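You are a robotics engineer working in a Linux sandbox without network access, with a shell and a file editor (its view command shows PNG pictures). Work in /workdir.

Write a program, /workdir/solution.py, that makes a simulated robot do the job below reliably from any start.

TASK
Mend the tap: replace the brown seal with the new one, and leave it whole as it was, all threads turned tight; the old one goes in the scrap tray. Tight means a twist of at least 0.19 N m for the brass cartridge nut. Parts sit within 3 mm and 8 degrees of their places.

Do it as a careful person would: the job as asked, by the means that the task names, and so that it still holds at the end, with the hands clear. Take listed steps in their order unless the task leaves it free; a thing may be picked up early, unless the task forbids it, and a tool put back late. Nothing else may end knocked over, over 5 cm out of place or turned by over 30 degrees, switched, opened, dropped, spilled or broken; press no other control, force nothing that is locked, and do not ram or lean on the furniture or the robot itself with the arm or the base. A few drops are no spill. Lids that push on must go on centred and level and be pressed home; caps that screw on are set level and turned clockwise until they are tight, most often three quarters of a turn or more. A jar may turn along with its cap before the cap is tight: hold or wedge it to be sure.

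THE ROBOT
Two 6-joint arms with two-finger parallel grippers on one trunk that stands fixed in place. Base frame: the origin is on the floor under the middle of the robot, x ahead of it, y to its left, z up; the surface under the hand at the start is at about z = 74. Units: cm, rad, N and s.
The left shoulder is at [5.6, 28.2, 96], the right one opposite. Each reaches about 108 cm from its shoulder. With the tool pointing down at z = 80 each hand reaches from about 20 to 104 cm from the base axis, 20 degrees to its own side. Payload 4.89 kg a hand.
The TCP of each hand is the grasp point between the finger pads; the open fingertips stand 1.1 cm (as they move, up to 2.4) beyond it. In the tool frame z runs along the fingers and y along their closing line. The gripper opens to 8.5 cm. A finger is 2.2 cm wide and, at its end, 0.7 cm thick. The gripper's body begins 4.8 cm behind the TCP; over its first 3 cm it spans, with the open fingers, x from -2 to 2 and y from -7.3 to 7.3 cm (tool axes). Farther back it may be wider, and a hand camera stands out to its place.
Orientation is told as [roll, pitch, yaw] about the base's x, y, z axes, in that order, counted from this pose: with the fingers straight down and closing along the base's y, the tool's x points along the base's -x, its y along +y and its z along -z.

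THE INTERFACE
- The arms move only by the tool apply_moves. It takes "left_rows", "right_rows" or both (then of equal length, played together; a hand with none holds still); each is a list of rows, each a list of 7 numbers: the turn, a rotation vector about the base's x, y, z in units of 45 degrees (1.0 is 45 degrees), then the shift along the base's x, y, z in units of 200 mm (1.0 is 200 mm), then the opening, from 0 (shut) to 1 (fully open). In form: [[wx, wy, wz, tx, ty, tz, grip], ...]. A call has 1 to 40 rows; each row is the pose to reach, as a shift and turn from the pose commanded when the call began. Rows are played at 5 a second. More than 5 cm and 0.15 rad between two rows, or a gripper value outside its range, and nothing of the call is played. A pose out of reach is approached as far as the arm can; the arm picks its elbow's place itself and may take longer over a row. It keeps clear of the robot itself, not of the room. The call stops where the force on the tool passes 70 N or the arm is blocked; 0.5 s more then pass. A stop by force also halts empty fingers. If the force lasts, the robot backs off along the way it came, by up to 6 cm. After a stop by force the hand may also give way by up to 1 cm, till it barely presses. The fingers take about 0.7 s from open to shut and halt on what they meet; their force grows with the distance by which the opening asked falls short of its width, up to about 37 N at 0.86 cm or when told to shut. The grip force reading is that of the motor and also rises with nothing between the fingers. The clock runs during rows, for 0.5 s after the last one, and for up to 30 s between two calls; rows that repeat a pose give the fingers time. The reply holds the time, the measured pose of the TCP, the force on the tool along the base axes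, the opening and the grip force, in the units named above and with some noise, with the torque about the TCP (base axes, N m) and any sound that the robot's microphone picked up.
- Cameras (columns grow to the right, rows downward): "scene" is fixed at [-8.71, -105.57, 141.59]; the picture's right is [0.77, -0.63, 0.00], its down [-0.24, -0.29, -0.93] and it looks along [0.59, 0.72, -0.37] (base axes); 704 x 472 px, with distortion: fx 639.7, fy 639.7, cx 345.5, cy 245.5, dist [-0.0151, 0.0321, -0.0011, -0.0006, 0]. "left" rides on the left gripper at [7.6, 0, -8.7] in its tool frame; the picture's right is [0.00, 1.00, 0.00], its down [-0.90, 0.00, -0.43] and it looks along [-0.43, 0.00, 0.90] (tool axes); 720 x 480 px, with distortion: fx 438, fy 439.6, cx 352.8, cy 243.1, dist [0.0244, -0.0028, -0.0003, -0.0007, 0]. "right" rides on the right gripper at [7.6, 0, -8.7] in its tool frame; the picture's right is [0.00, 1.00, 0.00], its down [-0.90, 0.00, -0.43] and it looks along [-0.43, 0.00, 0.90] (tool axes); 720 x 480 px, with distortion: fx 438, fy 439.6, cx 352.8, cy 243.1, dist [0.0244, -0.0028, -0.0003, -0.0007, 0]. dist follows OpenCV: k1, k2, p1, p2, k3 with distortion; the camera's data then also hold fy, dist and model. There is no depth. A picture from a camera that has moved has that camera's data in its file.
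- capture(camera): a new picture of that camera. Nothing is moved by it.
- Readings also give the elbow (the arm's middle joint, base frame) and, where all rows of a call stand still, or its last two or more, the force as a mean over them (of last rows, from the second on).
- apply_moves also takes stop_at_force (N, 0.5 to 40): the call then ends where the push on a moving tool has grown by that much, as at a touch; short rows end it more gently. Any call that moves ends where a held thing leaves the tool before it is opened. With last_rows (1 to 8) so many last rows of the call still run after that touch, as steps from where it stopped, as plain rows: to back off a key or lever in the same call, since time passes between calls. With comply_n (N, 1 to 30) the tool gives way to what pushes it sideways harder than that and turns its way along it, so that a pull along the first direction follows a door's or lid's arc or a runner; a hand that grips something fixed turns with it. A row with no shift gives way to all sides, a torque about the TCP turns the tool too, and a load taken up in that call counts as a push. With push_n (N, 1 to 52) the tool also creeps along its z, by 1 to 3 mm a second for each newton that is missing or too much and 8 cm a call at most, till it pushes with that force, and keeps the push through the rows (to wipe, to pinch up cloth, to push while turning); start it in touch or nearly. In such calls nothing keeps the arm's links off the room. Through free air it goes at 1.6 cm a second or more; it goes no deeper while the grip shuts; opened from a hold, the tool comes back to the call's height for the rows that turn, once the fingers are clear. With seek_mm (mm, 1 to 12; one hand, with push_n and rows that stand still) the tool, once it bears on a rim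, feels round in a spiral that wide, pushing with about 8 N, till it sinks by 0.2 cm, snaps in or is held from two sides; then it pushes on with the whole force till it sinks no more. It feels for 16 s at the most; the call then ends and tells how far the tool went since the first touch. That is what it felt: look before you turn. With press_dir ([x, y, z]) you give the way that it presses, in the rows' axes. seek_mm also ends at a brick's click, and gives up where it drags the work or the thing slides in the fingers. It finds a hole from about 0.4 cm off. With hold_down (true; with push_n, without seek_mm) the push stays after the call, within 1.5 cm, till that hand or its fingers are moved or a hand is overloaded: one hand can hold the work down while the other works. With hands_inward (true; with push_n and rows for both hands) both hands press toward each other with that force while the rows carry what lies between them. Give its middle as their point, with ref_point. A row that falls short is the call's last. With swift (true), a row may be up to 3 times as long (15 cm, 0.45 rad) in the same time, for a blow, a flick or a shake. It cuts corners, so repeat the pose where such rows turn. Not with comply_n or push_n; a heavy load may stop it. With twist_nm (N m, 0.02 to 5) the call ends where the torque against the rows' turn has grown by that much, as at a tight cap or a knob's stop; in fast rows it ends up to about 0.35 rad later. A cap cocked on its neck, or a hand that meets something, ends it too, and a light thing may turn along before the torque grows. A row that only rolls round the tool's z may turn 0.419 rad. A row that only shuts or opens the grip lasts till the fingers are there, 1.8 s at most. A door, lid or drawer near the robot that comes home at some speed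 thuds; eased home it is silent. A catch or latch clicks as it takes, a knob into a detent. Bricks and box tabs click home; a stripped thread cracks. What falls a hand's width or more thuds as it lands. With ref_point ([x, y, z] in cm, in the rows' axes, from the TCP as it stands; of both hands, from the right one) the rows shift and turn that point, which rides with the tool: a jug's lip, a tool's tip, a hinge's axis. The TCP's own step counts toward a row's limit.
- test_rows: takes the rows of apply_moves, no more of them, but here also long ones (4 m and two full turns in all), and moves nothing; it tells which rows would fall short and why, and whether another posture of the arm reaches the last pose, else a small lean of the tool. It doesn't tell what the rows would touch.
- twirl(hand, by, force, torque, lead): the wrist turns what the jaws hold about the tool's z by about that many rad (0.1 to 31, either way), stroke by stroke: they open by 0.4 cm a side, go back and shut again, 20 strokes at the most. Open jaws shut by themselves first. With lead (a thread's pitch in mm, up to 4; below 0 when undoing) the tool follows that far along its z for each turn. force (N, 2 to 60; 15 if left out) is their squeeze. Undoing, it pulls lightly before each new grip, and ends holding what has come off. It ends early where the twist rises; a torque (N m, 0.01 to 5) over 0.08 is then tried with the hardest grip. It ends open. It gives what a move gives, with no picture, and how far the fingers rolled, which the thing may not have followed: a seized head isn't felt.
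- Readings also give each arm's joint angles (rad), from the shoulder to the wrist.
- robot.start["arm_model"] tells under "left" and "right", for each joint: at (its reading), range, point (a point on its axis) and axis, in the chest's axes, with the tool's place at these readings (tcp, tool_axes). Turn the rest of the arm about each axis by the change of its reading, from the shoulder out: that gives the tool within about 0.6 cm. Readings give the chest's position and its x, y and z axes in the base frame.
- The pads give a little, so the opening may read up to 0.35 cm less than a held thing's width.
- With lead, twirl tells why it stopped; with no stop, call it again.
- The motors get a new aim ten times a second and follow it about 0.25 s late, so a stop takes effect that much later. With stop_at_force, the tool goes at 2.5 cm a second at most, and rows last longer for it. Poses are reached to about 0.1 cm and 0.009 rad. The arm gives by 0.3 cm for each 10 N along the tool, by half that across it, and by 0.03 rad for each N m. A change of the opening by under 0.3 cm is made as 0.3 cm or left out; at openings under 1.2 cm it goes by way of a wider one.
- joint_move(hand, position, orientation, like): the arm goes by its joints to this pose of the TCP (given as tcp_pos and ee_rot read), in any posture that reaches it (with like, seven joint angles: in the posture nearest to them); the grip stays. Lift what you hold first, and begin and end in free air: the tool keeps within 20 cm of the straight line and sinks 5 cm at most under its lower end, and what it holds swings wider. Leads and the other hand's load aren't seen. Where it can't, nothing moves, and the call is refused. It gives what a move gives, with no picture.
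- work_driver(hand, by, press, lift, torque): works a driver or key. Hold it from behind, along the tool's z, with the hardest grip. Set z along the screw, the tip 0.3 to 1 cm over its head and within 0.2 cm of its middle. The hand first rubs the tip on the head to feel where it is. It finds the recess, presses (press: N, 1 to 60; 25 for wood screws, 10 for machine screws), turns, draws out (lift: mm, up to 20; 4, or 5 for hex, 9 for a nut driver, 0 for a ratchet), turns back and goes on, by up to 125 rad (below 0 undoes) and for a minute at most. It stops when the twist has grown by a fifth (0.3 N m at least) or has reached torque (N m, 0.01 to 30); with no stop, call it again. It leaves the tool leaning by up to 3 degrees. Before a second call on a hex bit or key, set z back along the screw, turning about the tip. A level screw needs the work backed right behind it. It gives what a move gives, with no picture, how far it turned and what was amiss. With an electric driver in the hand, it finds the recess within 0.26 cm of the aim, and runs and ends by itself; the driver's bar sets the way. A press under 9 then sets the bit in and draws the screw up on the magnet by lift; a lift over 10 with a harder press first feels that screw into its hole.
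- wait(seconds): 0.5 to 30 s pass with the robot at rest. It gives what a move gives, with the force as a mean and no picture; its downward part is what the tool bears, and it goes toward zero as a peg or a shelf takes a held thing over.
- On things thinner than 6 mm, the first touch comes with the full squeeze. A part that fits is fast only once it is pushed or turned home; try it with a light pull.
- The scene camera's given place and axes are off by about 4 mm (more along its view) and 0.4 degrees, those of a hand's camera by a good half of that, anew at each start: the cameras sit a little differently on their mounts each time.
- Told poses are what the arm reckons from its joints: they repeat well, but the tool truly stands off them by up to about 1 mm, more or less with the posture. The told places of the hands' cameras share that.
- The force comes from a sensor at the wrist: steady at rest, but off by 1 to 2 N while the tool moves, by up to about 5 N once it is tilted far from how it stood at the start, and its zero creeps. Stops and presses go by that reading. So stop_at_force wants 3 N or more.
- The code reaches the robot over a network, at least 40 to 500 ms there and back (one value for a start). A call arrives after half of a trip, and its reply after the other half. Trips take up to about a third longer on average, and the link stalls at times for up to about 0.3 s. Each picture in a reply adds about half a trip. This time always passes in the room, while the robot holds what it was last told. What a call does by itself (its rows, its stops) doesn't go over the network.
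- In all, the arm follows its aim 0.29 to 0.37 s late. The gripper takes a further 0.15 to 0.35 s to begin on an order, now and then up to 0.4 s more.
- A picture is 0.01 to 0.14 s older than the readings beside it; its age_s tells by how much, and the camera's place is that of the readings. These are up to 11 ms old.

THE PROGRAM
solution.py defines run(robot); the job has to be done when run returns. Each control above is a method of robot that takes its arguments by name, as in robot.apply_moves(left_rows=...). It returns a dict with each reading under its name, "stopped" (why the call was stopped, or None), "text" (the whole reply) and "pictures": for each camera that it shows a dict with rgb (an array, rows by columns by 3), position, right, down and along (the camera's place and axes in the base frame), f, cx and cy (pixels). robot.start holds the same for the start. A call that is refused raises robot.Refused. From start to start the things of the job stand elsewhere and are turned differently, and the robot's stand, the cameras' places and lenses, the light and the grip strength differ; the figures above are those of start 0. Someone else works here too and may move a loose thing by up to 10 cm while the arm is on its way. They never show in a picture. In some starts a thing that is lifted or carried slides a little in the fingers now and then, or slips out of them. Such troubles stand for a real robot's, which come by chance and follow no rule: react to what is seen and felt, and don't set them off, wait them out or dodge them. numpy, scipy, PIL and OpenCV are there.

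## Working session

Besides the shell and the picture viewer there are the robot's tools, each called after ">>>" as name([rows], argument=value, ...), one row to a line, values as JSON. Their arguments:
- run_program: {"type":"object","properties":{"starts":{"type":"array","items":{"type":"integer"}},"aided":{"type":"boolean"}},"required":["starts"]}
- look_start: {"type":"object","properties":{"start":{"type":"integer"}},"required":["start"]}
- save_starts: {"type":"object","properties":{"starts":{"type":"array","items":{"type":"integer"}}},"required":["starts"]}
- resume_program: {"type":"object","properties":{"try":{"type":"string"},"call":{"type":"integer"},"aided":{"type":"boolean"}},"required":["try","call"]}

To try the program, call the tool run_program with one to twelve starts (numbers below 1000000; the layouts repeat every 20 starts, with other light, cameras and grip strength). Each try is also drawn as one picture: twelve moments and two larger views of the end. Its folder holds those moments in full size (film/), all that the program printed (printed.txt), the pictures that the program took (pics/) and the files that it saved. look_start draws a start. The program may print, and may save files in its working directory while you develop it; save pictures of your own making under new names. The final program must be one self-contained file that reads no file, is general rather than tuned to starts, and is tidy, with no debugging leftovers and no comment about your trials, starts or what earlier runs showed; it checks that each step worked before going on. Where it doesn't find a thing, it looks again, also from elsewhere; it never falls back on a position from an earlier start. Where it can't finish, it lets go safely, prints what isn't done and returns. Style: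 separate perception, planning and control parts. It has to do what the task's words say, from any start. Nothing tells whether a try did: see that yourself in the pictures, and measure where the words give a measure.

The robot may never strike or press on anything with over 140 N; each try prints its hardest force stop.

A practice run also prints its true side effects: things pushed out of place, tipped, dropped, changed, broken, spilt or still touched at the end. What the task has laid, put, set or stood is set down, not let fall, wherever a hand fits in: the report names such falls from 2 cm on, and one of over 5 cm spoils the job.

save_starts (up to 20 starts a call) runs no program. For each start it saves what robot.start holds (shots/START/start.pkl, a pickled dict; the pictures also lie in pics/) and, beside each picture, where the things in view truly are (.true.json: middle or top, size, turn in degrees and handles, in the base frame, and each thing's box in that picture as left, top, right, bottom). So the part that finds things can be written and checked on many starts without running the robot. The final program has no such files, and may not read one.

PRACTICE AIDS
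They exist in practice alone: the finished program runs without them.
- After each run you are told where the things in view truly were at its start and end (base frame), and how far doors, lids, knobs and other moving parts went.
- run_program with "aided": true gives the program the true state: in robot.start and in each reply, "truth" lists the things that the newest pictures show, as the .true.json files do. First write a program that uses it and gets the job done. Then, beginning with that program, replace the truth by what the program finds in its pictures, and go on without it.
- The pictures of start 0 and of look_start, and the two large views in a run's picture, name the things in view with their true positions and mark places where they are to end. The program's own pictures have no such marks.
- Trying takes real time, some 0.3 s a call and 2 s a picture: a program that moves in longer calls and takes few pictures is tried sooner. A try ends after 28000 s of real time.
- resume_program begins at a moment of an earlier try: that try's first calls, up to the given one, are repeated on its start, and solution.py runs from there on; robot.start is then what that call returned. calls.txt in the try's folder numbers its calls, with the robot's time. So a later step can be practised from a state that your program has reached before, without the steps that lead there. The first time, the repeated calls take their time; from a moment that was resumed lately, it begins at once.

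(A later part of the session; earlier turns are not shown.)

>>> resume_program(try="046_start12", call=232, aided=true)

```text
start 12: the program crashed; ended at 838 s after 109 calls; force stops 0; side effects: none; picture: runs/047_start12/film.png
truly, at the start (base frame, cm): new seal middle [76.2, -34.0, 75.7], turned -121.0 degrees; chrome spout middle [70.0, -2.4, 81.0], turned -140.0 degrees; white bearing ring middle [73.0, -6.0, 83.2], turned -90.0 degrees; chrome dome middle [73.0, -6.0, 85.4], turned -90.0 degrees; tap lever middle [69.7, -6.0, 88.7], turned -90.0 degrees; brown seal middle [73.0, -6.0, 79.0], turned -90.0 degrees; scrap tray top [76.0, 24.0, 74.4], turned -90.0 degrees; scrap tray middle [76.0, 24.0, 75.2], turned -90.0 degrees
truly, at the end (base frame, cm): new seal middle [76.2, -34.0, 75.7], turned -121.0 degrees; chrome spout middle [58.7, 6.8, 76.1], turned 129.0 degrees; chrome dome middle [45.1, 13.4, 75.8], turned -7.0 degrees; blue cartridge middle [73.0, -6.0, 86.0], turned -90.0 degrees; tap lever middle [45.0, -8.9, 75.7], turned 174.0 degrees; brown seal middle [73.0, -6.0, 78.9], turned -90.0 degrees; flow meter middle [66.2, 57.5, 79.3], turned -90.0 degrees; flow meter middle [66.2, 50.9, 79.3], turned -90.0 degrees; flow meter middle [66.2, 64.1, 79.3], turned -90.0 degrees
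27273, -1.05      ,  2.5       ],
       [ 5.12727273, -1.23      ,  2.5       ],
       [ 5.12727273,  1.05      ,  2.5       ],
       [ 5.12727273,  1.23      ,  2.5       ],
       [ 5.45454545, -1.05      ,  2.5       ],
       [ 5.45454545, -1.23      ,  2.5       ],
       [ 5.45454545,  1.05      ,  2.5       ],
       [ 5.45454545,  1.23      ,  2.5       ],
       [ 5.78181818, -1.05      ,  2.5       ],
       [ 5.78181818, -1.23      ,  2.5       ],
       [ 5.78181818,  1.05      ,  2.5       ],
       [ 5.78181818,  1.23      ,  2.5       ],
       [ 6.10909091, -1.05      ,  2.5       ],
       [ 6.10909091, -1.23      ,  2.5       ],
       [ 6.10909091,  1.05      ,  2.5       ],
       [ 6.10909091,  1.23      ,  2.5       ],
       [ 6.43636364, -1.05      ,  2.5       ],
       [ 6.43636364, -1.23      ,  2.5       ],
       [ 6.43636364,  1.05      ,  2.5       ],
       [ 6.43636364,  1.23      ,  2.5       ],
       [ 6.76363636, -1.05      ,  2.5       ],
       [ 6.76363636, -1.23      ,  2.5       ],
       [ 6.76363636,  1.05      ,  2.5       ],
       [ 6.76363636,  1.23      ,  2.5       ],
       [ 7.09090909, -1.05      ,  2.5       ],
       [ 7.09090909, -1.23      ,  2.5       ],
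       [ 7.09090909,  1.05      ,  2.5       ],
       [ 7.09090909,  1.23      ,  2.5       ],
       [ 7.41818182, -1.05      ,  2.5       ],
       [ 7.41818182, -1.23      ,  2.5       ],
       [ 7.41818182,  1.05      ,  2.5       ],
       [ 7.41818182,  1.23      ,  2.5       ],
       [ 7.74545455, -1.05      ,  2.5       ],
       [ 7.74545455, -1.23      ,  2.5       ],
       [ 7.74545455,  1.05      ,  2.5       ],
       [ 7.74545455,  1.23      ,  2.5       ],
       [ 8.07272727, -1.05      ,  2.5       ],
       [ 8.07272727, -1.23      ,  2.5       ],
       [ 8.07272727,  1.05      ,  2.5       ],
       [ 8.07272727,  1.23      ,  2.5       ],
       [ 8.4       , -1.05      ,  2.5       ],
       [ 8.4       , -1.23      ,  2.5       ],
       [ 8.4       ,  1.05      ,  2.5       ],
       [ 8.4       ,  1.23      ,  2.5       ]])), Cue(surface='red', inside=array([[ 3.7 , -0.3 ,  2.55],
       [ 3.9 , -0.3 ,  2.55],
       [ 4.1 , -0.3 ,  2.55]]), outside=array([[3.7 , 0.4 , 2.55],
       [3.9 , 0.4 , 2.55],
       [4.1 , 0.4 , 2.55]]))), radius=2.2, height=2.55, grips=(Grip(width=4.4, height=2.6, reach=0.0, close_to=0.0), Grip(width=2.0, height=3.0, reach=6.0, close_to=0.0)), seat=87.45, slot=(-24, -3), arm=8.8, roll=0.0)
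```

```bash
cd /workdir && python dev/m.py 047 4 0.5 .
```

```text
6 (1440, 480)
```

View /workdir/pics/a.png

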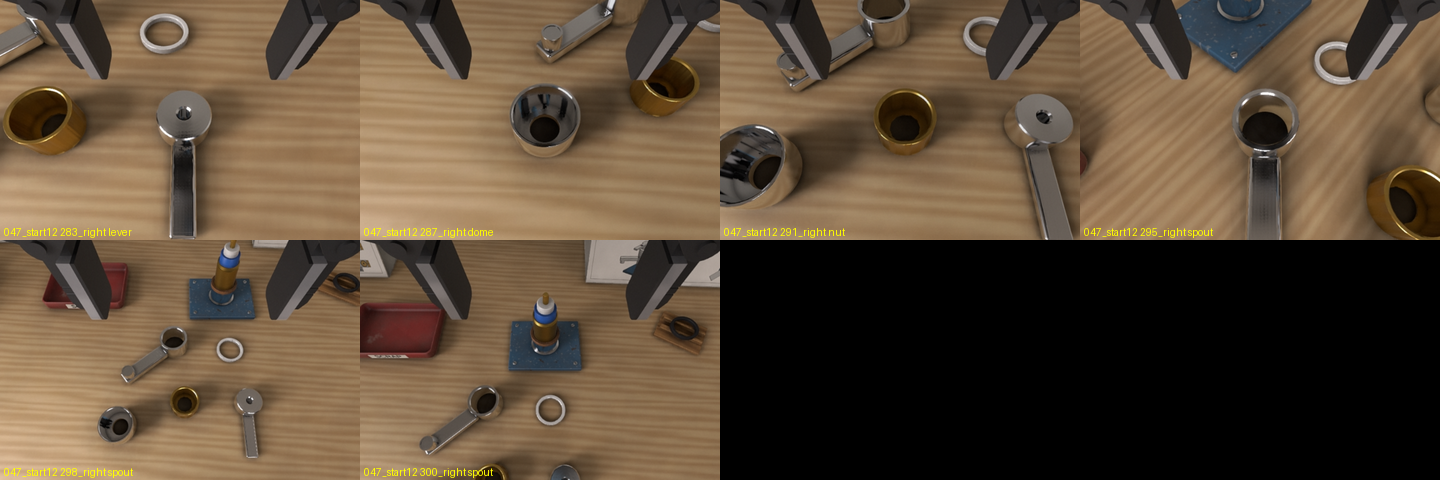

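```bash
cd /workdir; ls; ls dev src runs | head -150; wc -l src/*
```

```text
dev
pics
runs
shots
solution.py
src
start0
dev:
_mid.py
aided1.py
ctl.py
data.py
e.py
ev.py
f.sh
go.sh
kin.py
lib0.py
m.py
mid.py
mk.sh
ortho.py
p.sh
rep.py
src_v1
strip.py
sum.py
t.py
t2.py
thr.py
tsee.py
wrap.py
x1.py
x2.py
x3.py

runs:
002_start3
003_start3
004_start3
005_start3
006_start3
007_start3
008_start3
009_start3
010_start3
011_start3
012_start3
013_start3
014_start3
015_start3
016_start3
017_start3
018_start3
019_start3
020_start3
021_start3
022_start3
023_start3
023_start7
024_start3
025_start3
026_start3
027_start0
027_start1
027_start2
027_start4
027_start5
027_start6
027_start7
027_start8
028_start0
029_start0
030_start0
031_start0
032_start0
033_start0
034_start0
035_start0
037_start1029
037_start1837
037_start221
037_start625
038_start3
039_start3000
040_start0
040_start1
040_start10
040_start2
040_start4
040_start5
040_start6
040_start7
040_start8
040_start9
041_start11
041_start12
041_start7
041_start9
042_start12
043_start12
044_start12
045_start12
046_start12
047_start12

src:
a_head.py
b_see.py
c_plan.py
d_ctl.py
   52 src/a_head.py
  159 src/b_see.py
  242 src/c_plan.py
  690 src/d_ctl.py
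 1143 total
```

```bash
cd /workdir; cat src/a_head.py src/b_see.py
```

```text
"""Mends the tap: strips it, swaps the brown seal for the new one and builds it up again.

Lengths are in cm and angles in rad, in the base frame. A heading is a direction on the table,
counted from the x axis. A hand's angles are its (yaw, pitch, roll); at yaw 0 its camera is on the
robot's side, and a positive pitch leans the hand away from its camera's side, camera on top.
"""

from dataclasses import dataclass, replace
from functools import partial

import cv2
import numpy as np
from scipy.spatial.transform import Rotation

TABLE = 74.0
PLATE_TOP = TABLE + 1.2
TRAY_FLOOR = TABLE + 0.4
RAIL_TOP = TABLE + 1.4
THREAD_TOP = TABLE + 10.5
TAP_TOP = TABLE + 16.0
OPEN = 8.5


def toward(heading):
    return np.array([np.cos(heading), np.sin(heading)])


def wrap(angle):
    return (angle + np.pi) % (2 * np.pi) - np.pi


def distance(a, b):
    return np.linalg.norm(np.subtract(a, b), axis=-1)


def grid(*axes):
    return np.stack(np.meshgrid(*axes, indexing="ij"), -1).reshape(-1, len(axes))


def tool_axes(yaw, pitch=0.0, roll=0.0):
    return Rotation.from_euler("xyz", [roll, pitch, yaw]).as_matrix() @ np.diag([-1.0, 1.0, -1.0])


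def finger_points(opening):
    """Corners of the two fingers with their links, in the tool frame."""
    tip = 2.4 - 1.3 * (opening / OPEN) ** 2.5
    inner = opening / 2
    outline = [(1.1, inner, tip), (1.1, inner + 0.8, tip), (1.2, inner, tip - 3.7),
               (1.4, inner + 1.9, tip - 3.7), (2.0, inner + 2.8, -4.8), (2.0, inner + 3.0, -6.5)]
    return [np.array([(sx * x, sy * y, z) for x, y, z in outline for sx in (-1, 1)]) for sy in (-1, 1)]


# ======================================================================================
# Perception
# ======================================================================================

def ramp(values, zero, one):
    return np.clip((values - zero) / (one - zero), 0, 1)


class View:
    """A hand camera's picture, as one map for each kind of surface.

    Colours are taken relative to the wooden top, which cancels brightness and colour cast.
    Chrome that faces up mirrors the ceiling and so counts as grey. `hidden` holds the corner
    points of the solids that are known to be in the way; the pixels they cover are ignored.
    """

    def __init__(self, picture, hidden):
        self.camera = picture
        rgb = cv2.GaussianBlur(picture["rgb"].astype(np.float32), (0, 0), 1.0)
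        red, green, blue = np.log(rgb + 4).transpose(2, 0, 1)
        warmth, tint, shade = red - blue, green - (red + blue) / 2, (red + green + blue) / 3
        wood = np.abs(tint - np.median(tint[tint > np.percentile(tint, 40)])) < 0.08
        wood &= np.abs(warmth - np.percentile(warmth[wood], 70, method="nearest")) < 0.15
        warmth, tint, shade = (values - np.median(values[wood]) for values in (warmth, tint, shade))
        grey = ramp(warmth, -0.06, -0.38) * ramp(warmth, -0.85, -0.62)
        self.maps = {
            "grey": grey,
            "white": grey * ramp(shade, -0.8, -0.3),
            "black": grey * ramp(shade, -0.1, -0.55),
            "dark": ramp(shade, 0.0, -1.1),
            "blue": ramp(warmth, -0.55, -0.8),
            "red": ramp(tint, -0.12, -0.27),
            "brass": ramp(warmth, 0.08, 0.3) * ramp(tint, 0.03, 0.12),
            "brown": ramp(warmth, 0.03, 0.16) * ramp(tint, -0.25, -0.13) * ramp(tint, 0.12, 0.05),
        }
        self.free = np.ones(grey.shape, np.uint8)
        for solid in hidden:
            corners = np.stack(self.project(solid), -1)
            cv2.fillConvexPoly(self.free, cv2.convexHull(corners.astype(np.int32)), 0)

    def project(self, points):
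        camera = self.camera
        rays = points - np.array(camera["position"])
        depth = np.maximum(rays @ np.array(camera["along"]), 0.1)
        x, y = (np.clip(rays @ np.array(camera[axis]) / depth, -2, 2) for axis in ("right", "down"))
        k1, k2, p1, p2, k3 = camera.get("dist", [0] * 5)
        r2 = np.minimum(x * x + y * y, 1.5)
        gain = 1 + r2 * (k1 + r2 * (k2 + r2 * k3))
        column = camera["f"] * (x * gain + 2 * p1 * x * y + p2 * (r2 + 2 * x * x)) + camera["cx"]
        row = camera.get("fy", camera["f"]) * (y * gain + 2 * p2 * x * y + p1 * (r2 + 2 * y * y)) + camera["cy"]
        return column.astype(np.float32), row.astype(np.float32)

    def share(self, surface, points, poses):
        """For each pose (x, y, z, heading): how much of `points` shows the surface; NaN if too few are seen."""
        cos, sin = np.cos(poses[:, 3:]), np.sin(poses[:, 3:])
        x, y, z = points.T
        placed = np.stack([x * cos - y * sin, x * sin + y * cos, z + 0 * cos], -1) + poses[:, None, :3]
        pixels = self.project(placed)
        seen = cv2.remap(self.free, *pixels, cv2.INTER_NEAREST)
        values = cv2.remap(self.maps[surface], *pixels, cv2.INTER_LINEAR) * seen
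        return np.where(seen.mean(1) > 0.55, values.sum(1) / np.maximum(seen.sum(1), 1), np.nan)

    def contrast(self, cue, poses):
        """For each pose, from -1 to 1: how well the picture bears the cue out."""
        batches = np.array_split(poses, 1 + len(poses) // 10000)
        scores = [self.share(cue.surface, cue.inside, batch) - self.share(cue.surface, cue.outside, batch)
                  for batch in batches]
        return np.nan_to_num(np.concatenate(scores))


@dataclass(frozen=True)
class Cue:
    """Points of a thing (x along its heading, z above its underside) that do and don't show a surface."""
    surface: str
    inside: np.ndarray
    outside: np.ndarray


def round_cue(surface, height, inside, outside, gap=0.0):
    """Circles of the given radii, less a gap on either side of the heading."""
    angles = gap + (np.arange(24) + 0.5) / 24 * 2 * (np.pi - gap)
    return Cue(surface, *(np.array([(*radius * toward(angle), height) for radius in radii for angle in angles])
                          for radii in (inside, outside)))


def arm_cue(surface, height, start, end, half_width):
    along, sides = np.linspace(start, end, 12), np.array([[-1], [1]])
    return Cue(surface, *(grid(along, (sides * (half_width + np.array(steps))).ravel(), [height])
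                          for steps in ((-0.3, -0.12), (0.12, 0.3))))


def box_cue(surface, height, length, width):
    steps = np.linspace(-0.9, 0.9, 9)
    rim = np.vstack([grid(steps, [-1, 1]), grid([-1, 1], steps)])
    return Cue(surface, *(np.array([(*point * (np.array([length, width]) / 2 + margin), height)
                                    for point in rim for margin in margins])
                          for margins in ((-0.7, -0.25), (0.25, 0.7))))


# A pattern is a tuple of cues. Its first cue looks the same at any heading and picks the candidates.
PLATE = (round_cue("blue", 0.0, (4.0, 4.8), (9.5, 10.5)),)
TRAY = (round_cue("red", 1.5, (4.0, 5.0), (11.0, 12.0)), box_cue("red", 1.8, 17.0, 12.0))
REST = (round_cue("brown", 0.7, (1.2, 3.1), (6.2, 6.8)), box_cue("brown", 0.5, 9.0, 7.0))
LEVER_TOP = (round_cue("grey", 2.55, (1.7, 1.88), (2.12, 2.3), gap=0.65), arm_cue("grey", 2.5, 4.8, 8.4, 0.93),
             Cue("red", grid([3.7, 3.9, 4.1], [-0.3], [2.55]), grid([3.7, 3.9, 4.1], [0.4], [2.55])))
DOME_TOP = (round_cue("grey", 3.6, (1.6, 1.85, 2.1), (0.8, 1.15, 3.1)),
            round_cue("dark", 3.6, (0.2, 0.6), (1.6, 1.9)))
NUT_TOP = (round_cue("brass", 3.0, (1.6, 1.9, 2.15), (2.6, 2.9, 3.2)),)
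WHITE_RING = (round_cue("white", 0.4, (2.3, 2.5), (1.85, 2.95)),)
SPOUT_ARM = arm_cue("grey", 3.35, 4.5, 10.5, 1.2)
SPOUT_TOP = (round_cue("grey", 3.4, (2.27, 2.45), (1.95, 2.77), gap=0.5), SPOUT_ARM)
BLACK_RING = (round_cue("black", 0.35, (2.3, 2.5), (1.85, 2.95)),)
BROWN_RING = (round_cue("brown", 0.35, (2.32, 2.52), (1.85, 3.0)),)


@dataclass(frozen=True)
class Sighting:
    xy: np.ndarray
    level: float
    heading: float
    score: float
    fallen: object = None   # for a part that is not upright: the form in which it lies


def peak(view, cues, poses):
    """The middle of the poses that fit best."""
    scores = np.mean([view.contrast(cue, poses) for cue in cues], 0)
    weights = np.maximum(scores - scores.max() + 0.02, 0)
    return poses[0] + weights @ (poses - poses[0]) / weights.sum()


def best_heading(view, cues, xy, level):
    poses = grid(xy[:1], xy[1:], [level], np.linspace(-np.pi, np.pi, 180, endpoint=False))
    coarse = poses[np.mean([view.contrast(cue, poses) for cue in cues], 0).argmax()]
    return peak(view, cues, coarse + grid([0], [0], [0], np.linspace(-0.1, 0.1, 41)))


def sighting_at(view, cues, pose):
    return Sighting(pose[:2], pose[2], wrap(pose[3]), min(view.contrast(cue, pose[None])[0] for cue in cues))


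def detect(view, pattern, level, centre, reach):
    """The best match of a thing that stands at `level` within `reach` of `centre`."""
    size = np.abs(pattern[0].outside[:, :2]).max()
    steps = np.arange(-reach, reach, size / 12)
    poses = grid(centre[0] + steps, centre[1] + steps, [level], [0.0])
    scores = view.contrast(pattern[0], poses)
    matches = []
    for _ in range(4):
        pose = poses[scores.argmax()]
        scores[distance(poses[:, :2], pose[:2]) < size] = -1
        for span in (size / 4, size / 10, size / 25):
            shifts = np.linspace(-span, span, 11)
            pose = best_heading(view, pattern, pose[:2], level)
            pose = peak(view, pattern[:2], pose + grid(shifts, shifts, [0], np.array([-0.1, 0, 0.1]) * span))
        matches.append(sighting_at(view, pattern, pose))
    return max(matches, key=lambda match: match.score)
```

```bash
cd /workdir; cat src/c_plan.py
```

```text
# ======================================================================================
# Planning
# ======================================================================================

@dataclass(frozen=True)
class Grip:
    """Where the fingers take a thing."""
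    width: float
    height: float           # of the TCP above the thing's underside, with the hand upright
    reach: float = 0.0      # from the thing's axis, along its arm
    close_to: float = 0.0   # the opening to ask for; rubber is only squashed so far


@dataclass(frozen=True, eq=False)
class Thing:
    name: str
    pattern: tuple
    radius: float
    height: float
    grips: tuple = ()       # the first is the one for fitting it
    seat: float = TABLE     # height of its underside on the tap
    slot: tuple = (0, 0)    # where it is best laid down, from the tap
    arm: float = 0.0        # length of its arm, from its axis
    roll: float = 0.0       # how far it has rolled over, about its heading


LEVER = Thing("lever", LEVER_TOP, 2.2, 2.55, (Grip(4.4, 2.6), Grip(2.0, 3.0, 6.0)), TABLE + 13.45, (-24, -3), 8.8)
DOME = Thing("dome", DOME_TOP, 2.8, 3.6, (Grip(5.6, 3.0),), TABLE + 9.55, (-28, 19))
NUT = Thing("nut", NUT_TOP, 2.45, 3.0, (Grip(4.9, 3.05),), TABLE + 9.5, (-24, 8))
BEARING = Thing("bearing ring", WHITE_RING, 2.6, 0.7, (Grip(5.2, 2.17),), TABLE + 8.8, (-13, -1))
SPOUT = Thing("spout", SPOUT_TOP, 2.6, 3.5, (Grip(2.6, 3.2, 5.0), Grip(2.6, 3.2, 9.0)), TABLE + 5.3, (-12, 10), 11.8)
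OLD_SEAL = Thing("old seal", BROWN_RING, 2.65, 0.7, (Grip(5.3, 2.45, close_to=3.2),), TABLE + 4.6, (-20, 23))
NEW_SEAL = replace(OLD_SEAL, name="new seal", pattern=BLACK_RING, slot=(-18, -14))
SCRAP_TRAY = Thing("scrap tray", TRAY, 6.0, 2.4)
SEAL_REST = Thing("seal rest", REST, 3.5, 1.4)
STACK = (LEVER, DOME, NUT, BEARING, SPOUT)

# Where a thing may hang on the column short of its seat.
PERCHES = {DOME: NUT.seat + NUT.height, BEARING: THREAD_TOP, SPOUT: THREAD_TOP, OLD_SEAL: THREAD_TOP, NEW_SEAL: THREAD_TOP}

# The forms in which a part may lie after a fall.
FALLEN = {}

BOXES = {SCRAP_TRAY: (17.0, 12.0, TRAY_FLOOR), SEAL_REST: (9.0, 7.0, RAIL_TOP)}
PLATE_SIZE = np.array([11.0, 14.0])
MEETING = np.array([50.0, 0.0, TAP_TOP + 22])   # where a part passes from hand to hand
LOOK_GAP = 7.0      # a face this far below the TCP lies in the middle of the hand's picture
MARGIN = 0.8        # the least gap between the hand and what it is not to touch
REACH = 85.0        # from the shoulder's upright axis, with the hand pointing down
LEAN = 0.9          # the pitch at which the fingers reach a seal past the column
ON_COLUMN, AT_THE_TIPS = (0.6, 0, 0.7), (-0.33, 0, 1.5)     # where a seal sits between leaning fingers
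WRIST_RANGE = 2.7   # the yaw that the wrist allows to either side of the arm's own heading


def recognise(view, thing, level, centre, reach):
    """The best match of a thing, upright or fallen."""
    upright = detect(view, thing.pattern, level, centre, reach)
    fallen = [replace(detect(view, form.pattern, level, centre, reach), fallen=form) for form in FALLEN.get(thing, ())]
    return max([upright, *fallen], key=lambda sighting: sighting.score)


def hand_points(opening):
    """Points on the outside of the fingers, the gripper's body and the camera, in the tool frame."""
    body = [(*4.4 * toward(angle), z) for angle in np.arange(8) * np.pi / 4 for z in (-7.8, -12, -17)]
    return np.vstack([*finger_points(opening), grid([-2, 2], [-3, 0, 3], [-4.8]), body,
                      grid([5.5, 10.0], [-2.5, 0, 2.5], [-7, -11])])


@dataclass(frozen=True)
class Hold:
    """How a thing sits in a hand: the hand's yaw from the thing's heading, and its pitch."""
    grip: Grip
    turn: float = np.pi
    pitch: float = 0.0

    @property
    def opening(self):
        return min(self.grip.width + 2.0, OPEN)

    def hand_pose(self, xy, level, heading):
        """The TCP and the angles for the thing at this place. A leaning pad bears with its lower corner."""
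        angles = np.array([heading + self.turn, self.pitch, 0.0])
        tip = finger_points(self.grip.close_to or self.grip.width)[0][0, 2]
        point = [*xy + self.grip.reach * toward(heading), level + self.grip.height - tip + 0.3 * abs(np.sin(self.pitch))]
        return point - tool_axes(*angles) @ [-0.8 * np.sign(self.pitch), 0, tip], angles


def leaning_pose(xy, level, yaw, in_hand, pitch=LEAN):
    """The TCP and the angles for a level seal at xy, with its middle at `in_hand` in the tool frame."""
    angles = (yaw, pitch, 0)
    return np.array([*xy, level + OLD_SEAL.height / 2]) - tool_axes(*angles) @ in_hand, angles


def posts_of(thing, place):
    """A thing as upright cylinders (x, y, radius, bottom, top)."""
    heights = (place.level, place.level + thing.height)
    if thing in BOXES:
        length, width, _ = BOXES[thing]
        along, across = toward(place.heading), toward(place.heading + np.pi / 2)
        spots = grid(np.linspace(-1, 1, 9) * (length / 2 - 0.6), np.linspace(-1, 1, 7) * (width / 2 - 0.6))
        if thing is SCRAP_TRAY:
            spots = spots[(np.abs(spots) > 0.9 * spots.max(0)).any(1)]
        return [(*place.xy + a * along + b * across, 0.8, *heights) for a, b in spots]
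    arm = [(*place.xy + step * toward(place.heading), 1.4, *heights) for step in np.arange(3.0, thing.arm - 0.5, 1.0)]
    return [(*place.xy, thing.radius, *heights), *arm]


class Bench:
    """What is known of the bench: the tap's axis, its parts' headings, and where things were last seen."""

    def __init__(self, tap):
        self.tap = tap
        self.headings = {}
        self.places = {}
        self.handled = set()    # the things that may have left their seats

    def seat_of(self, part):
        return Sighting(self.tap, part.seat, self.headings.get(part, np.pi), 1.0)

    def lies_in(self, box, xy, margin):
        if box not in self.places:
            return False
        place, (length, width, _) = self.places[box], BOXES[box]
        offset = np.abs([(xy - place.xy) @ toward(place.heading + turn) for turn in (0, np.pi / 2)])
        return bool(np.all(offset < np.array([length, width]) / 2 - margin))

    def level(self, xy):
        """The height of the surface that bears a thing at xy."""
        for box, margin in ((SCRAP_TRAY, 0.5), (SEAL_REST, 2.0)):
            if self.lies_in(box, xy, margin):
                return BOXES[box][2]
        return PLATE_TOP if np.all(np.abs(xy - self.tap) < PLATE_SIZE / 2) else TABLE

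    def levels_on_tap(self, thing):
        """The heights at which a thing may be on the column, from the top down."""
        return [PERCHES[thing], thing.seat] if thing in self.handled and thing in PERCHES else [thing.seat]

    def posts(self, but):
        """The tap's column and the known things as upright cylinders (x, y, radius, bottom, top)."""
        things = [posts_of(thing, place) for thing, place in self.places.items() if thing not in but]
        return np.vstack([[(*self.tap, 2.8, PLATE_TOP, TAP_TOP)], *things])

    def solids(self, but):
        """Corner points of what may hide a thing, or be mistaken for it."""
        rim = np.array([toward(angle) for angle in np.arange(8) * np.pi / 4])
        return [np.array([(*(x, y) + radius * point, z) for point in rim for z in heights])
                for x, y, radius, *heights in self.posts([*BOXES, but])]

    def gap(self, points, but):
        """The least distance from the points to anything but the given thing."""
        posts = self.posts([but])
        beside = distance(points[:, None, :2], posts[:, :2]) - posts[:, 2]
        return np.maximum(beside, points[:, None, 2] - posts[:, 4]).min()

    def hand_gap(self, tcp, angles, opening, but):
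        return self.gap(tcp + hand_points(opening) @ tool_axes(*angles).T, but)


def wrist_yaw(shoulder, xy, yaw):
    """The same yaw as the wrist can take it at xy, or None."""
    bearing = np.arctan2(*(xy[:2] - shoulder)[::-1])
    turn = wrap(yaw - bearing)
    return bearing + turn if abs(turn) < WRIST_RANGE else None


def plan_look(bench, shoulder, thing, place):
    """The TCP and the angles for a close look at a thing: as low as LOOK_GAP where there is room."""
    best = place.heading + np.pi if thing.arm else 0.0
    lowest = place.level + thing.height + (20.0 if thing is SCRAP_TRAY else LOOK_GAP)
    for z in (lowest, max(lowest, TAP_TOP + 4)):
        for turn in (0, 0.8, -0.8, 1.6, -1.6):
            tcp, yaw = np.array([*place.xy, z]), wrist_yaw(shoulder, place.xy, best + turn)
            if yaw is not None and bench.hand_gap(tcp, (yaw, 0, 0), OPEN, thing) > MARGIN:
                return tcp, (yaw, 0, 0)
    return np.array([*place.xy, TAP_TOP + 10]), (0, 0, 0)


def fitting_hold(bench, shoulder, part, place):
    """The hold in which a part goes on the tap, if it can be had where the part lies."""
    hold = Hold(part.grips[0])
    if place.fallen or place.level != TABLE or distance(place.xy, shoulder) > REACH:
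        return None
    if plan_look(bench, shoulder, part, place)[0][2] > TABLE + part.height + LOOK_GAP + 0.1:
        return None
    for heading in [place.heading] if part.arm else np.pi + np.linspace(0, np.pi / 2, 4):
        tcp, angles = hold.hand_pose(place.xy, place.level, heading)
        if wrist_yaw(shoulder, tcp, angles[0]) is None or bench.hand_gap(tcp, angles, hold.opening, part) < MARGIN:
            return None
    return hold


def any_hold(bench, shoulder, thing, place):
    """The hold that keeps the hand clearest of other things; a round thing's heading is left as given."""
    def merit(hold):
        tcp, angles = hold.hand_pose(place.xy, place.level, place.heading)
        if wrist_yaw(shoulder, tcp, angles[0]) is None:
            return -np.inf
        gap = min(bench.hand_gap(tcp, angles, hold.opening, thing), 1.5)
        return gap - abs(hold.pitch) - 0.3 * thing.grips.index(hold.grip) - 0.05 * abs(wrap(angles[0]))

    turns = (np.pi, 0.0) if thing.arm else (np.pi / 2, -np.pi / 2) if 0 < thing.roll < np.pi else np.arange(24) * np.pi / 12
    pitches = (0.0,) if thing.roll else (0.0, 0.5, -0.5)
    return max((Hold(grip, turn, pitch) for grip in thing.grips for turn in turns for pitch in pitches), key=merit)


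def plan_handover(part, form, hold, side):
    """How a fallen part passes to the other hand, which is to hold it upright; `side` is 1 from the left hand.

    Each hand leans by half of the part's roll, on a diagonal that keeps both wrists from lining up.
    The giver holds the part by its arm; where there is none, the two pairs of fingers cross.
    Gives the giver's pose, the taker's pose and the taker's hold.
    """
    yaw, lean = side * np.pi / 4, form.roll / 2
    giving, taking = (yaw, 0, -side * lean) if part.arm else (-yaw, -lean, 0), (yaw, 0, side * lean)
    taken = Hold(Grip(2 * part.radius, min(part.height, 3.0)), hold.turn if part.arm else np.pi)
    along = np.array([*toward(yaw - taken.turn), 0])
    poses = [(MEETING + grip.reach * along - tool_axes(*angles)[:, 2] * (grip.height - height / 2), angles)
             for grip, height, angles in ((hold.grip, form.height, giving), (taken.grip, part.height, taking))]
    return *poses, taken


def free_slot(bench, shoulder, part, hold):
    """A place in front of the tap, as near to the part's own slot as there is room."""
    def merit(place):
        posts = np.array(posts_of(part, place))
        room = bench.gap(np.c_[posts[:, :2], np.full(len(posts), TABLE)], part) - part.radius
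        tcp, angles = hold.hand_pose(place.xy, TABLE, place.heading)
        gap = bench.hand_gap(tcp, angles, hold.opening, part)
        return 10 * min(room, 3.5) + 20 * min(gap, 1.5) - distance(place.xy, bench.tap + part.slot)

    heading = bench.headings[part] if part.arm else -hold.turn + (np.pi / 2 if hold.pitch > 0 else 0)
    spots = np.vstack([part.slot, grid(np.arange(-30, -11, 3), np.arange(-20, 24, 3))])
    return max((Sighting(bench.tap + spot, TABLE, heading, 1.0) for spot in spots), key=merit)


def viewpoints(bench, thing):
    """Spots to look down from: where the thing was last seen, round the tap, then all over the bench."""
    last = bench.places[thing].xy if thing in bench.places else bench.tap
    around = [(-14, 0), (-30, 8), (-12, 24), (-32, 28), (2, 20), (0, -18), (-14, -26), (-32, -20)]
    return [last - (5, 0), *(bench.tap + spot for spot in around)]
```

```bash
cd /workdir; sed -n 1,345p src/d_ctl.py
```

```text
# ======================================================================================
# Control
# ======================================================================================

class Setback(Exception):
    """A step went wrong in a way that another try can put right."""


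class Failure(Exception):
    """The job can't be finished."""


SAFE = TAP_TOP + 5.0    # at this height of the TCP, the hand and its load pass over everything
HIGH = TAP_TOP + 19.0


class Arm:
    """One arm with its gripper and camera.

    Each move lands a little off the pose commanded, and the next is counted from the commanded pose.
    So that pose is kept track of (`aim`, `aim_axes`) beside the measured one (`tcp`, `axes`).
    """

    def __init__(self, robot, side):
        self.robot, self.side = robot, side
        start = robot.start
        self.shoulder = np.array(start["chest position"][:2]) + start["arm_model"][side]["point"][0][:2]
        self.waiting = np.array([40.0, np.sign(self.shoulder[1]) * 55, HIGH + 3])
        self.outward = np.sign(self.shoulder[1]) * np.pi / 2    # the heading to the arm's own side
        self.angles = np.array(start[side + "_ee_rot"][::-1], float)
        self.opening = OPEN
        self.load = None            # the grip in which it holds something
        self.bias = np.zeros(2)     # the camera's error in a close look, along the tool's x and y
        self._read(start)
        self.aim, self.aim_axes = self.tcp, self.axes

    def _read(self, reply):
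        side = self.side
        self.tcp, self.force, self.torque = (np.array(reply[f"{side}_{name}"]) for name in ("tcp_pos", "force", "torque"))
        self.axes = tool_axes(*reply[side + "_ee_rot"][::-1])
        self.width, self.squeeze = reply[side + "_grip_width"], reply[side + "_grip_force"]
        self.stopped = reply.get("stopped") or ""
        self.heard = " ".join(line for line in reply.get("text", "").splitlines() if "heard" in line)

    def _play(self, turns, shifts, **options):
        rows = [[*turn / (np.pi / 4), *shift / 20, self.opening / OPEN] for turn, shift in zip(turns, shifts)]
        self._read(self.robot.apply_moves(**{self.side + "_rows": np.array(rows).tolist()}, **options))
        aim, aim_axes = self.aim + shifts[-1], Rotation.from_rotvec(turns[-1]).as_matrix() @ self.aim_axes
        fell_short = self.stopped or distance(self.tcp, aim) > 2.5 or np.abs(self.axes - aim_axes).max() > 0.1
        self.aim, self.aim_axes = (self.tcp, self.axes) if fell_short else (aim, aim_axes)
        if self.load and not self.holds(self.load):
            self.load = None
            raise Setback("it slipped out of the fingers")

    def holds(self, grip):
        if grip.close_to:
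            return self.squeeze > 1.2 and self.width > grip.close_to - 0.05
        return abs(self.width - grip.width) < 0.25

    def shift(self, by, step=3.0, settle=1, **options):
        count = int(np.clip(np.ceil(np.linalg.norm(by) / step), 1, 40 - settle))
        shares = np.minimum(np.arange(1, count + settle + 1) / count, 1)[:, None]
        self._play(shares * np.zeros(3), shares * np.array(by, float), **options)

    def rise(self, by, **options):
        self.shift([0, 0, by], **options)

    def _glide(self, tcp, angles, step):
        turn = angles - self.angles
        count = int(np.clip(np.ceil(max(distance(tcp, self.aim) / step, np.abs(turn).sum() / 0.125)), 1, 39))
        shares = np.minimum(np.arange(1, count + 2) / count, 1)[:, None]
        path = self.angles + shares * turn
        rotations = np.array([tool_axes(*point) for point in path])
        try:
            self._play(Rotation.from_matrix(rotations @ self.aim_axes.T).as_rotvec(), shares * (tcp - self.aim))
        finally:
            self.angles = path[np.abs(rotations - self.aim_axes).sum((1, 2)).argmin()]

    def move(self, tcp, angles=None, step=3.0, within=0.3):
        """Goes straight to a pose through free air."""
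        tcp, angles = np.array(tcp, float), np.array(self.angles if angles is None else angles, float)
        while np.abs(angles - self.angles).sum() > 2.8:
            share = 2.4 / np.abs(angles - self.angles).sum()
            self.move(self.aim + share * (tcp - self.aim), self.angles + share * (angles - self.angles), step, 3.0)
        for _ in range(3):
            self._glide(tcp, angles, step)
            if self.stopped and "left the tool" not in self.stopped:
                raise Setback(f"the {self.side} arm was stopped on its way")
            if distance(self.tcp, tcp) < within and np.abs(self.angles - angles).max() < 0.02:
                self.aim = self.aim + 0.2 * (self.tcp - self.aim)
                return
            self.aim = self.tcp
        raise Setback(f"the {self.side} arm can't get there")

    def lift_clear(self, step=3.0):
        self.move([*self.aim[:2], SAFE], step=step)

    def travel(self, tcp, angles, opening=None, within=0.3):
        """Goes up, over and down to a pose."""
        tcp, angles = np.array(tcp, float), np.array(angles, float)
        yaw = wrist_yaw(self.shoulder, tcp, angles[0])
        angles[0] = angles[0] if yaw is None else yaw
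        if distance(tcp[:2], self.aim[:2]) > 1.5 or np.abs(angles - self.angles).max() > 0.2:
            if self.aim[2] < SAFE - 0.5:
                self.lift_clear()
            self.opening = opening or self.opening
            if tcp[2] < SAFE - 0.5:
                self.move([*tcp[:2], SAFE], angles)
        self.opening = opening or self.opening
        self.move(tcp, angles, 3.0 if tcp[2] > SAFE - 0.5 else 2.0, within)

    def touch_down(self, z, force=5.0, step=0.4):
        """Goes down to z, or till it touches; tells whether it touched."""
        self.rise(z - self.aim[2], step=step, stop_at_force=force)
        return bool(self.stopped)

    def roll(self, angle, step=0.41, **options):
        """Turns the upright hand about its own axis; gives the yaw it went through."""
        count = max(int(np.ceil(abs(angle) / step)), 1)
        shares = np.minimum(np.arange(1, count + 2) / count, 1)[:, None]
        before = self.angles[0]
        try:
            self._play(-shares * angle * self.aim_axes[:, 2], shares * np.zeros(3), **options)
        finally:
            middle = before + angle / 2
            self.angles[0] = middle + wrap(np.arctan2(-self.aim_axes[1, 0], -self.aim_axes[0, 0]) - middle)
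        return self.angles[0] - before

    def set_fingers(self, opening):
        self.load, self.opening = None, opening
        self.shift([0, 0, 0], settle=2)

    def try_to_take(self, grip):
        """Shuts the fingers; opens them again unless they meet what the grip expects."""
        for _ in range(2 if grip.close_to else 1):
            self.set_fingers(grip.close_to)
        if self.holds(grip):
            self.load = grip
        else:
            self.set_fingers(min(grip.width + 2.0, OPEN))
        return self.load is not None

    def take(self, grip):
        if not self.try_to_take(grip):
            raise Setback("the fingers did not find it")

    def look(self, hidden=()):
        picture = self.robot.capture(camera=self.side)["pictures"][self.side]
        return View(picture, [*hidden, *(self.tcp + finger @ self.axes.T for finger in finger_points(self.width))])

    def corrected(self, sighting):
        return replace(sighting, xy=sighting.xy - self.axes[:2, :2] @ self.bias)

    def retreat(self):
        if distance(self.tcp, self.waiting) > 3:
            self.move([*self.aim[:2], max(self.aim[2], HIGH - 5)])
            self.travel(self.waiting, (0, 0, 0), OPEN, within=3)


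TRIES = 6
SURE = 0.5                      # the least score of a match
SLIDE = 1.2                     # how far a part may have slid in the fingers and still count as seated
STROKE = (-1.95, 2.65)          # the yaws between which the hand turns the nut
THREAD, LEAD = 8 * np.pi, 0.15 / (2 * np.pi)
TIGHT = 0.38                    # N m, twice what is asked
PECKS = [0.22 * ring * toward(angle + ring) for ring in (1, 2) for angle in np.arange(5) * 2 * np.pi / 5]


class Mender:
    """The steps of the job."""

    def __init__(self, robot):
        self.right, self.left = Arm(robot, "right"), Arm(robot, "left")
        self.bench = None

    def other(self, arm):
        return self.left if arm is self.right else self.right

    def use(self, arm):
        self.other(arm).retreat()
        return arm

    def arm_for(self, xy):
        return self.use(self.right if distance(xy, self.right.shoulder) < REACH else self.left)

    def persist(self, name, step):
        """Runs a step, again after each setback."""
        for _ in range(TRIES):
            try:
                return step()
            except Setback as setback:
                print(f"Trying again to {name}: {setback}.")
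                self.free_hands()
        raise Failure("too many setbacks")

    # ---------------------------------------------------------------- looking

    def find_tap(self):
        """Finds the tap's axis and its lever's heading. Two opposite looks cancel the camera's error."""
        arm = self.use(self.right)
        for spot in np.array([(55, -3), (50, -30), (45, 20), (35, -10), (70, -10)]):
            arm.travel([*spot, HIGH], (0, 0, 0), OPEN)
            overview = arm.look()
            plate = detect(overview, PLATE, PLATE_TOP, spot + (8, 0), 35)
            if plate.score < 0.25:
                continue
            arm.travel([*plate.xy, HIGH - 5], (0, 0, 0))
            lever = detect(arm.look(), LEVER.pattern, LEVER.seat, plate.xy, 6)
            if lever.score > 0.3:
                break
        else:
            raise Failure("the tap is nowhere to be seen")
        looks = []
        for yaw in (-np.pi / 2, np.pi / 2):
            arm.travel([*lever.xy, TAP_TOP + LOOK_GAP], (yaw, 0, 0))
            looks.append(detect(arm.look(), LEVER.pattern, LEVER.seat, lever.xy, 2))
        if min(look.score for look in looks) < 0.3 or distance(looks[0].xy, looks[1].xy) > 1.8:
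            raise Setback("the looks at the lever disagree")
        self.bench = bench = Bench((looks[0].xy + looks[1].xy) / 2)
        arm.bias = arm.axes[:2, :2].T @ (looks[1].xy - bench.tap)
        bench.headings[LEVER] = looks[0].heading + wrap(looks[1].heading - looks[0].heading) / 2
        for box in BOXES:
            sighting = detect(overview, box.pattern, TABLE, bench.tap, 42)
            if sighting.score > 0.35:
                bench.places[box] = sighting

    def see_on_tap(self, part, level):
        """Looks at the lever or the spout on the tap, from straight over its arm; None if it is not there."""
        arm, tap = self.use(self.right), self.bench.tap
        heading = self.bench.headings.get(part, self.bench.headings[LEVER])
        for _ in range(5):
            arm.travel([*tap, TAP_TOP + LOOK_GAP], (heading + np.pi, 0, 0), OPEN)
            view = arm.look()
            if part is LEVER:
                seen = arm.corrected(detect(view, part.pattern, level, tap, 2))
            else:
                pose = best_heading(view, [SPOUT_ARM], tap + arm.axes[:2, :2] @ arm.bias, level)
                seen = arm.corrected(sighting_at(view, [SPOUT_ARM], pose))
            if seen.score > SURE and abs(wrap(seen.heading - heading)) < 0.1:
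                return seen
            heading = seen.heading if seen.score > 0.3 else heading - 1.25
        return None

    def note_spout(self):
        spout = self.see_on_tap(SPOUT, SPOUT.seat)
        if spout is None:
            raise Setback("the spout can't be made out")
        self.bench.headings[SPOUT] = spout.heading
        self.bench.places[SPOUT] = spout

    def look_closely(self, thing, place):
        """Follows a thing till a close look agrees with the one before it."""
        bench = self.bench
        for _ in range(5):
            arm = self.arm_for(place.xy)
            arm.travel(*plan_look(bench, arm.shoulder, thing, place), OPEN)
            level = TABLE if thing in BOXES else bench.level(place.xy)
            latest = arm.corrected(recognise(arm.look(bench.solids(thing)), thing, level, place.xy, 11))
            if latest.score < SURE:
                return None
            agrees = distance(latest.xy, place.xy) < 0.7 and (not thing.arm or abs(wrap(latest.heading - place.heading)) < 0.2)
            place = bench.places[thing] = latest
            if agrees:
                return place
        return None

    def find(self, thing):
        """Where a thing lies on the bench, or None."""
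        bench = self.bench
        if thing in bench.places and (place := self.look_closely(thing, bench.places[thing])):
            return place
        for spot in viewpoints(bench, thing):
            arm = self.arm_for(spot)
            arm.travel([*spot, HIGH - 4], (0, 0, 0), OPEN)
            view = arm.look(bench.solids(thing))
            guess = recognise(view, thing, TABLE + (0 if thing in BOXES else 0.5), spot + (4, 0), 24)
            within_bench = np.all(np.abs(guess.xy - bench.tap + (10, 0)) < (34, 44))
            if guess.score > 0.35 and within_bench and (place := self.look_closely(thing, guess)):
                return place
        bench.places.pop(thing, None)
        return None

    # ---------------------------------------------------------------- handling

    def reach_for(self, arm, hold, place):
        """Brings the open fingers round a thing."""
        tcp, angles = hold.hand_pose(place.xy, place.level, place.heading)
        arm.travel(tcp + [0, 0, 4.5], angles, hold.opening)
        arm.touch_down(tcp[2], 6.0, 0.5)

    def lay_down(self, arm, hold, place):
        tcp, angles = hold.hand_pose(place.xy, place.level, place.heading)
        arm.travel(tcp + [0, 0, 5.0], angles)
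        arm.touch_down(tcp[2] - 1.0, 4.0, 0.3)
        arm.set_fingers(hold.opening)
        arm.rise(6.0)

    def park(self, arm, part, hold):
        self.bench.places.pop(part, None)
        slot = free_slot(self.bench, arm.shoulder, part, hold)
        self.lay_down(arm, hold, slot)
        self.bench.places[part] = slot

    def pick_anyhow(self, thing, place):
        arm = self.arm_for(place.xy)
        self.bench.places.pop(thing, None)
        hold = any_hold(self.bench, arm.shoulder, place.fallen or thing, place)
        self.reach_for(arm, hold, place)
        arm.take(hold.grip)
        return arm, hold

    def hand_over(self, giver, part, form, hold):
        """Passes a fallen part to the other hand, which takes it from its upper side."""
        taker = self.other(giver)
        giving, (tcp, angles), taken = plan_handover(part, form, hold, np.sign(giver.shoulder[1]))
        ready = tcp - 12 * tool_axes(*angles)[:, 2]
        giver.travel(giving[0], (giving[1][0], 0, 0))
        try:
            giver.move(*giving)
            taker.travel(ready, angles, OPEN)
            taker.move(tcp, step=1.5)
            taker.take(taken.grip)
            giver.set_fingers(hold.opening)
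            taker.move(ready, step=1.5)
        except Setback:
            taker.retreat()
            raise
        finally:
            giver.move(giving[0] - 15 * tool_axes(*giving[1])[:, 2], (0, 0, 0))
        giver.retreat()
        return taker, taken

    def tidy(self, part, place):
        """Moves a part from where it has come to lie to a free slot, turning it over if it has fallen."""
        arm, hold = self.pick_anyhow(part, place)
        if place.fallen:
            arm, hold = self.hand_over(arm, part, place.fallen, hold)
        self.park(arm, part, hold)

    def lower(self, arm, seat, patience=25):
        """Lowers a held part over the column till the TCP is at `seat`, feeling its way past rims."""
        unloaded, centre, pecks = arm.force, arm.aim[:2], iter(PECKS)
        for _ in range(patience):
            arm.touch_down(seat - 0.7, 4.0)
            if arm.tcp[2] < seat + 0.3:
```

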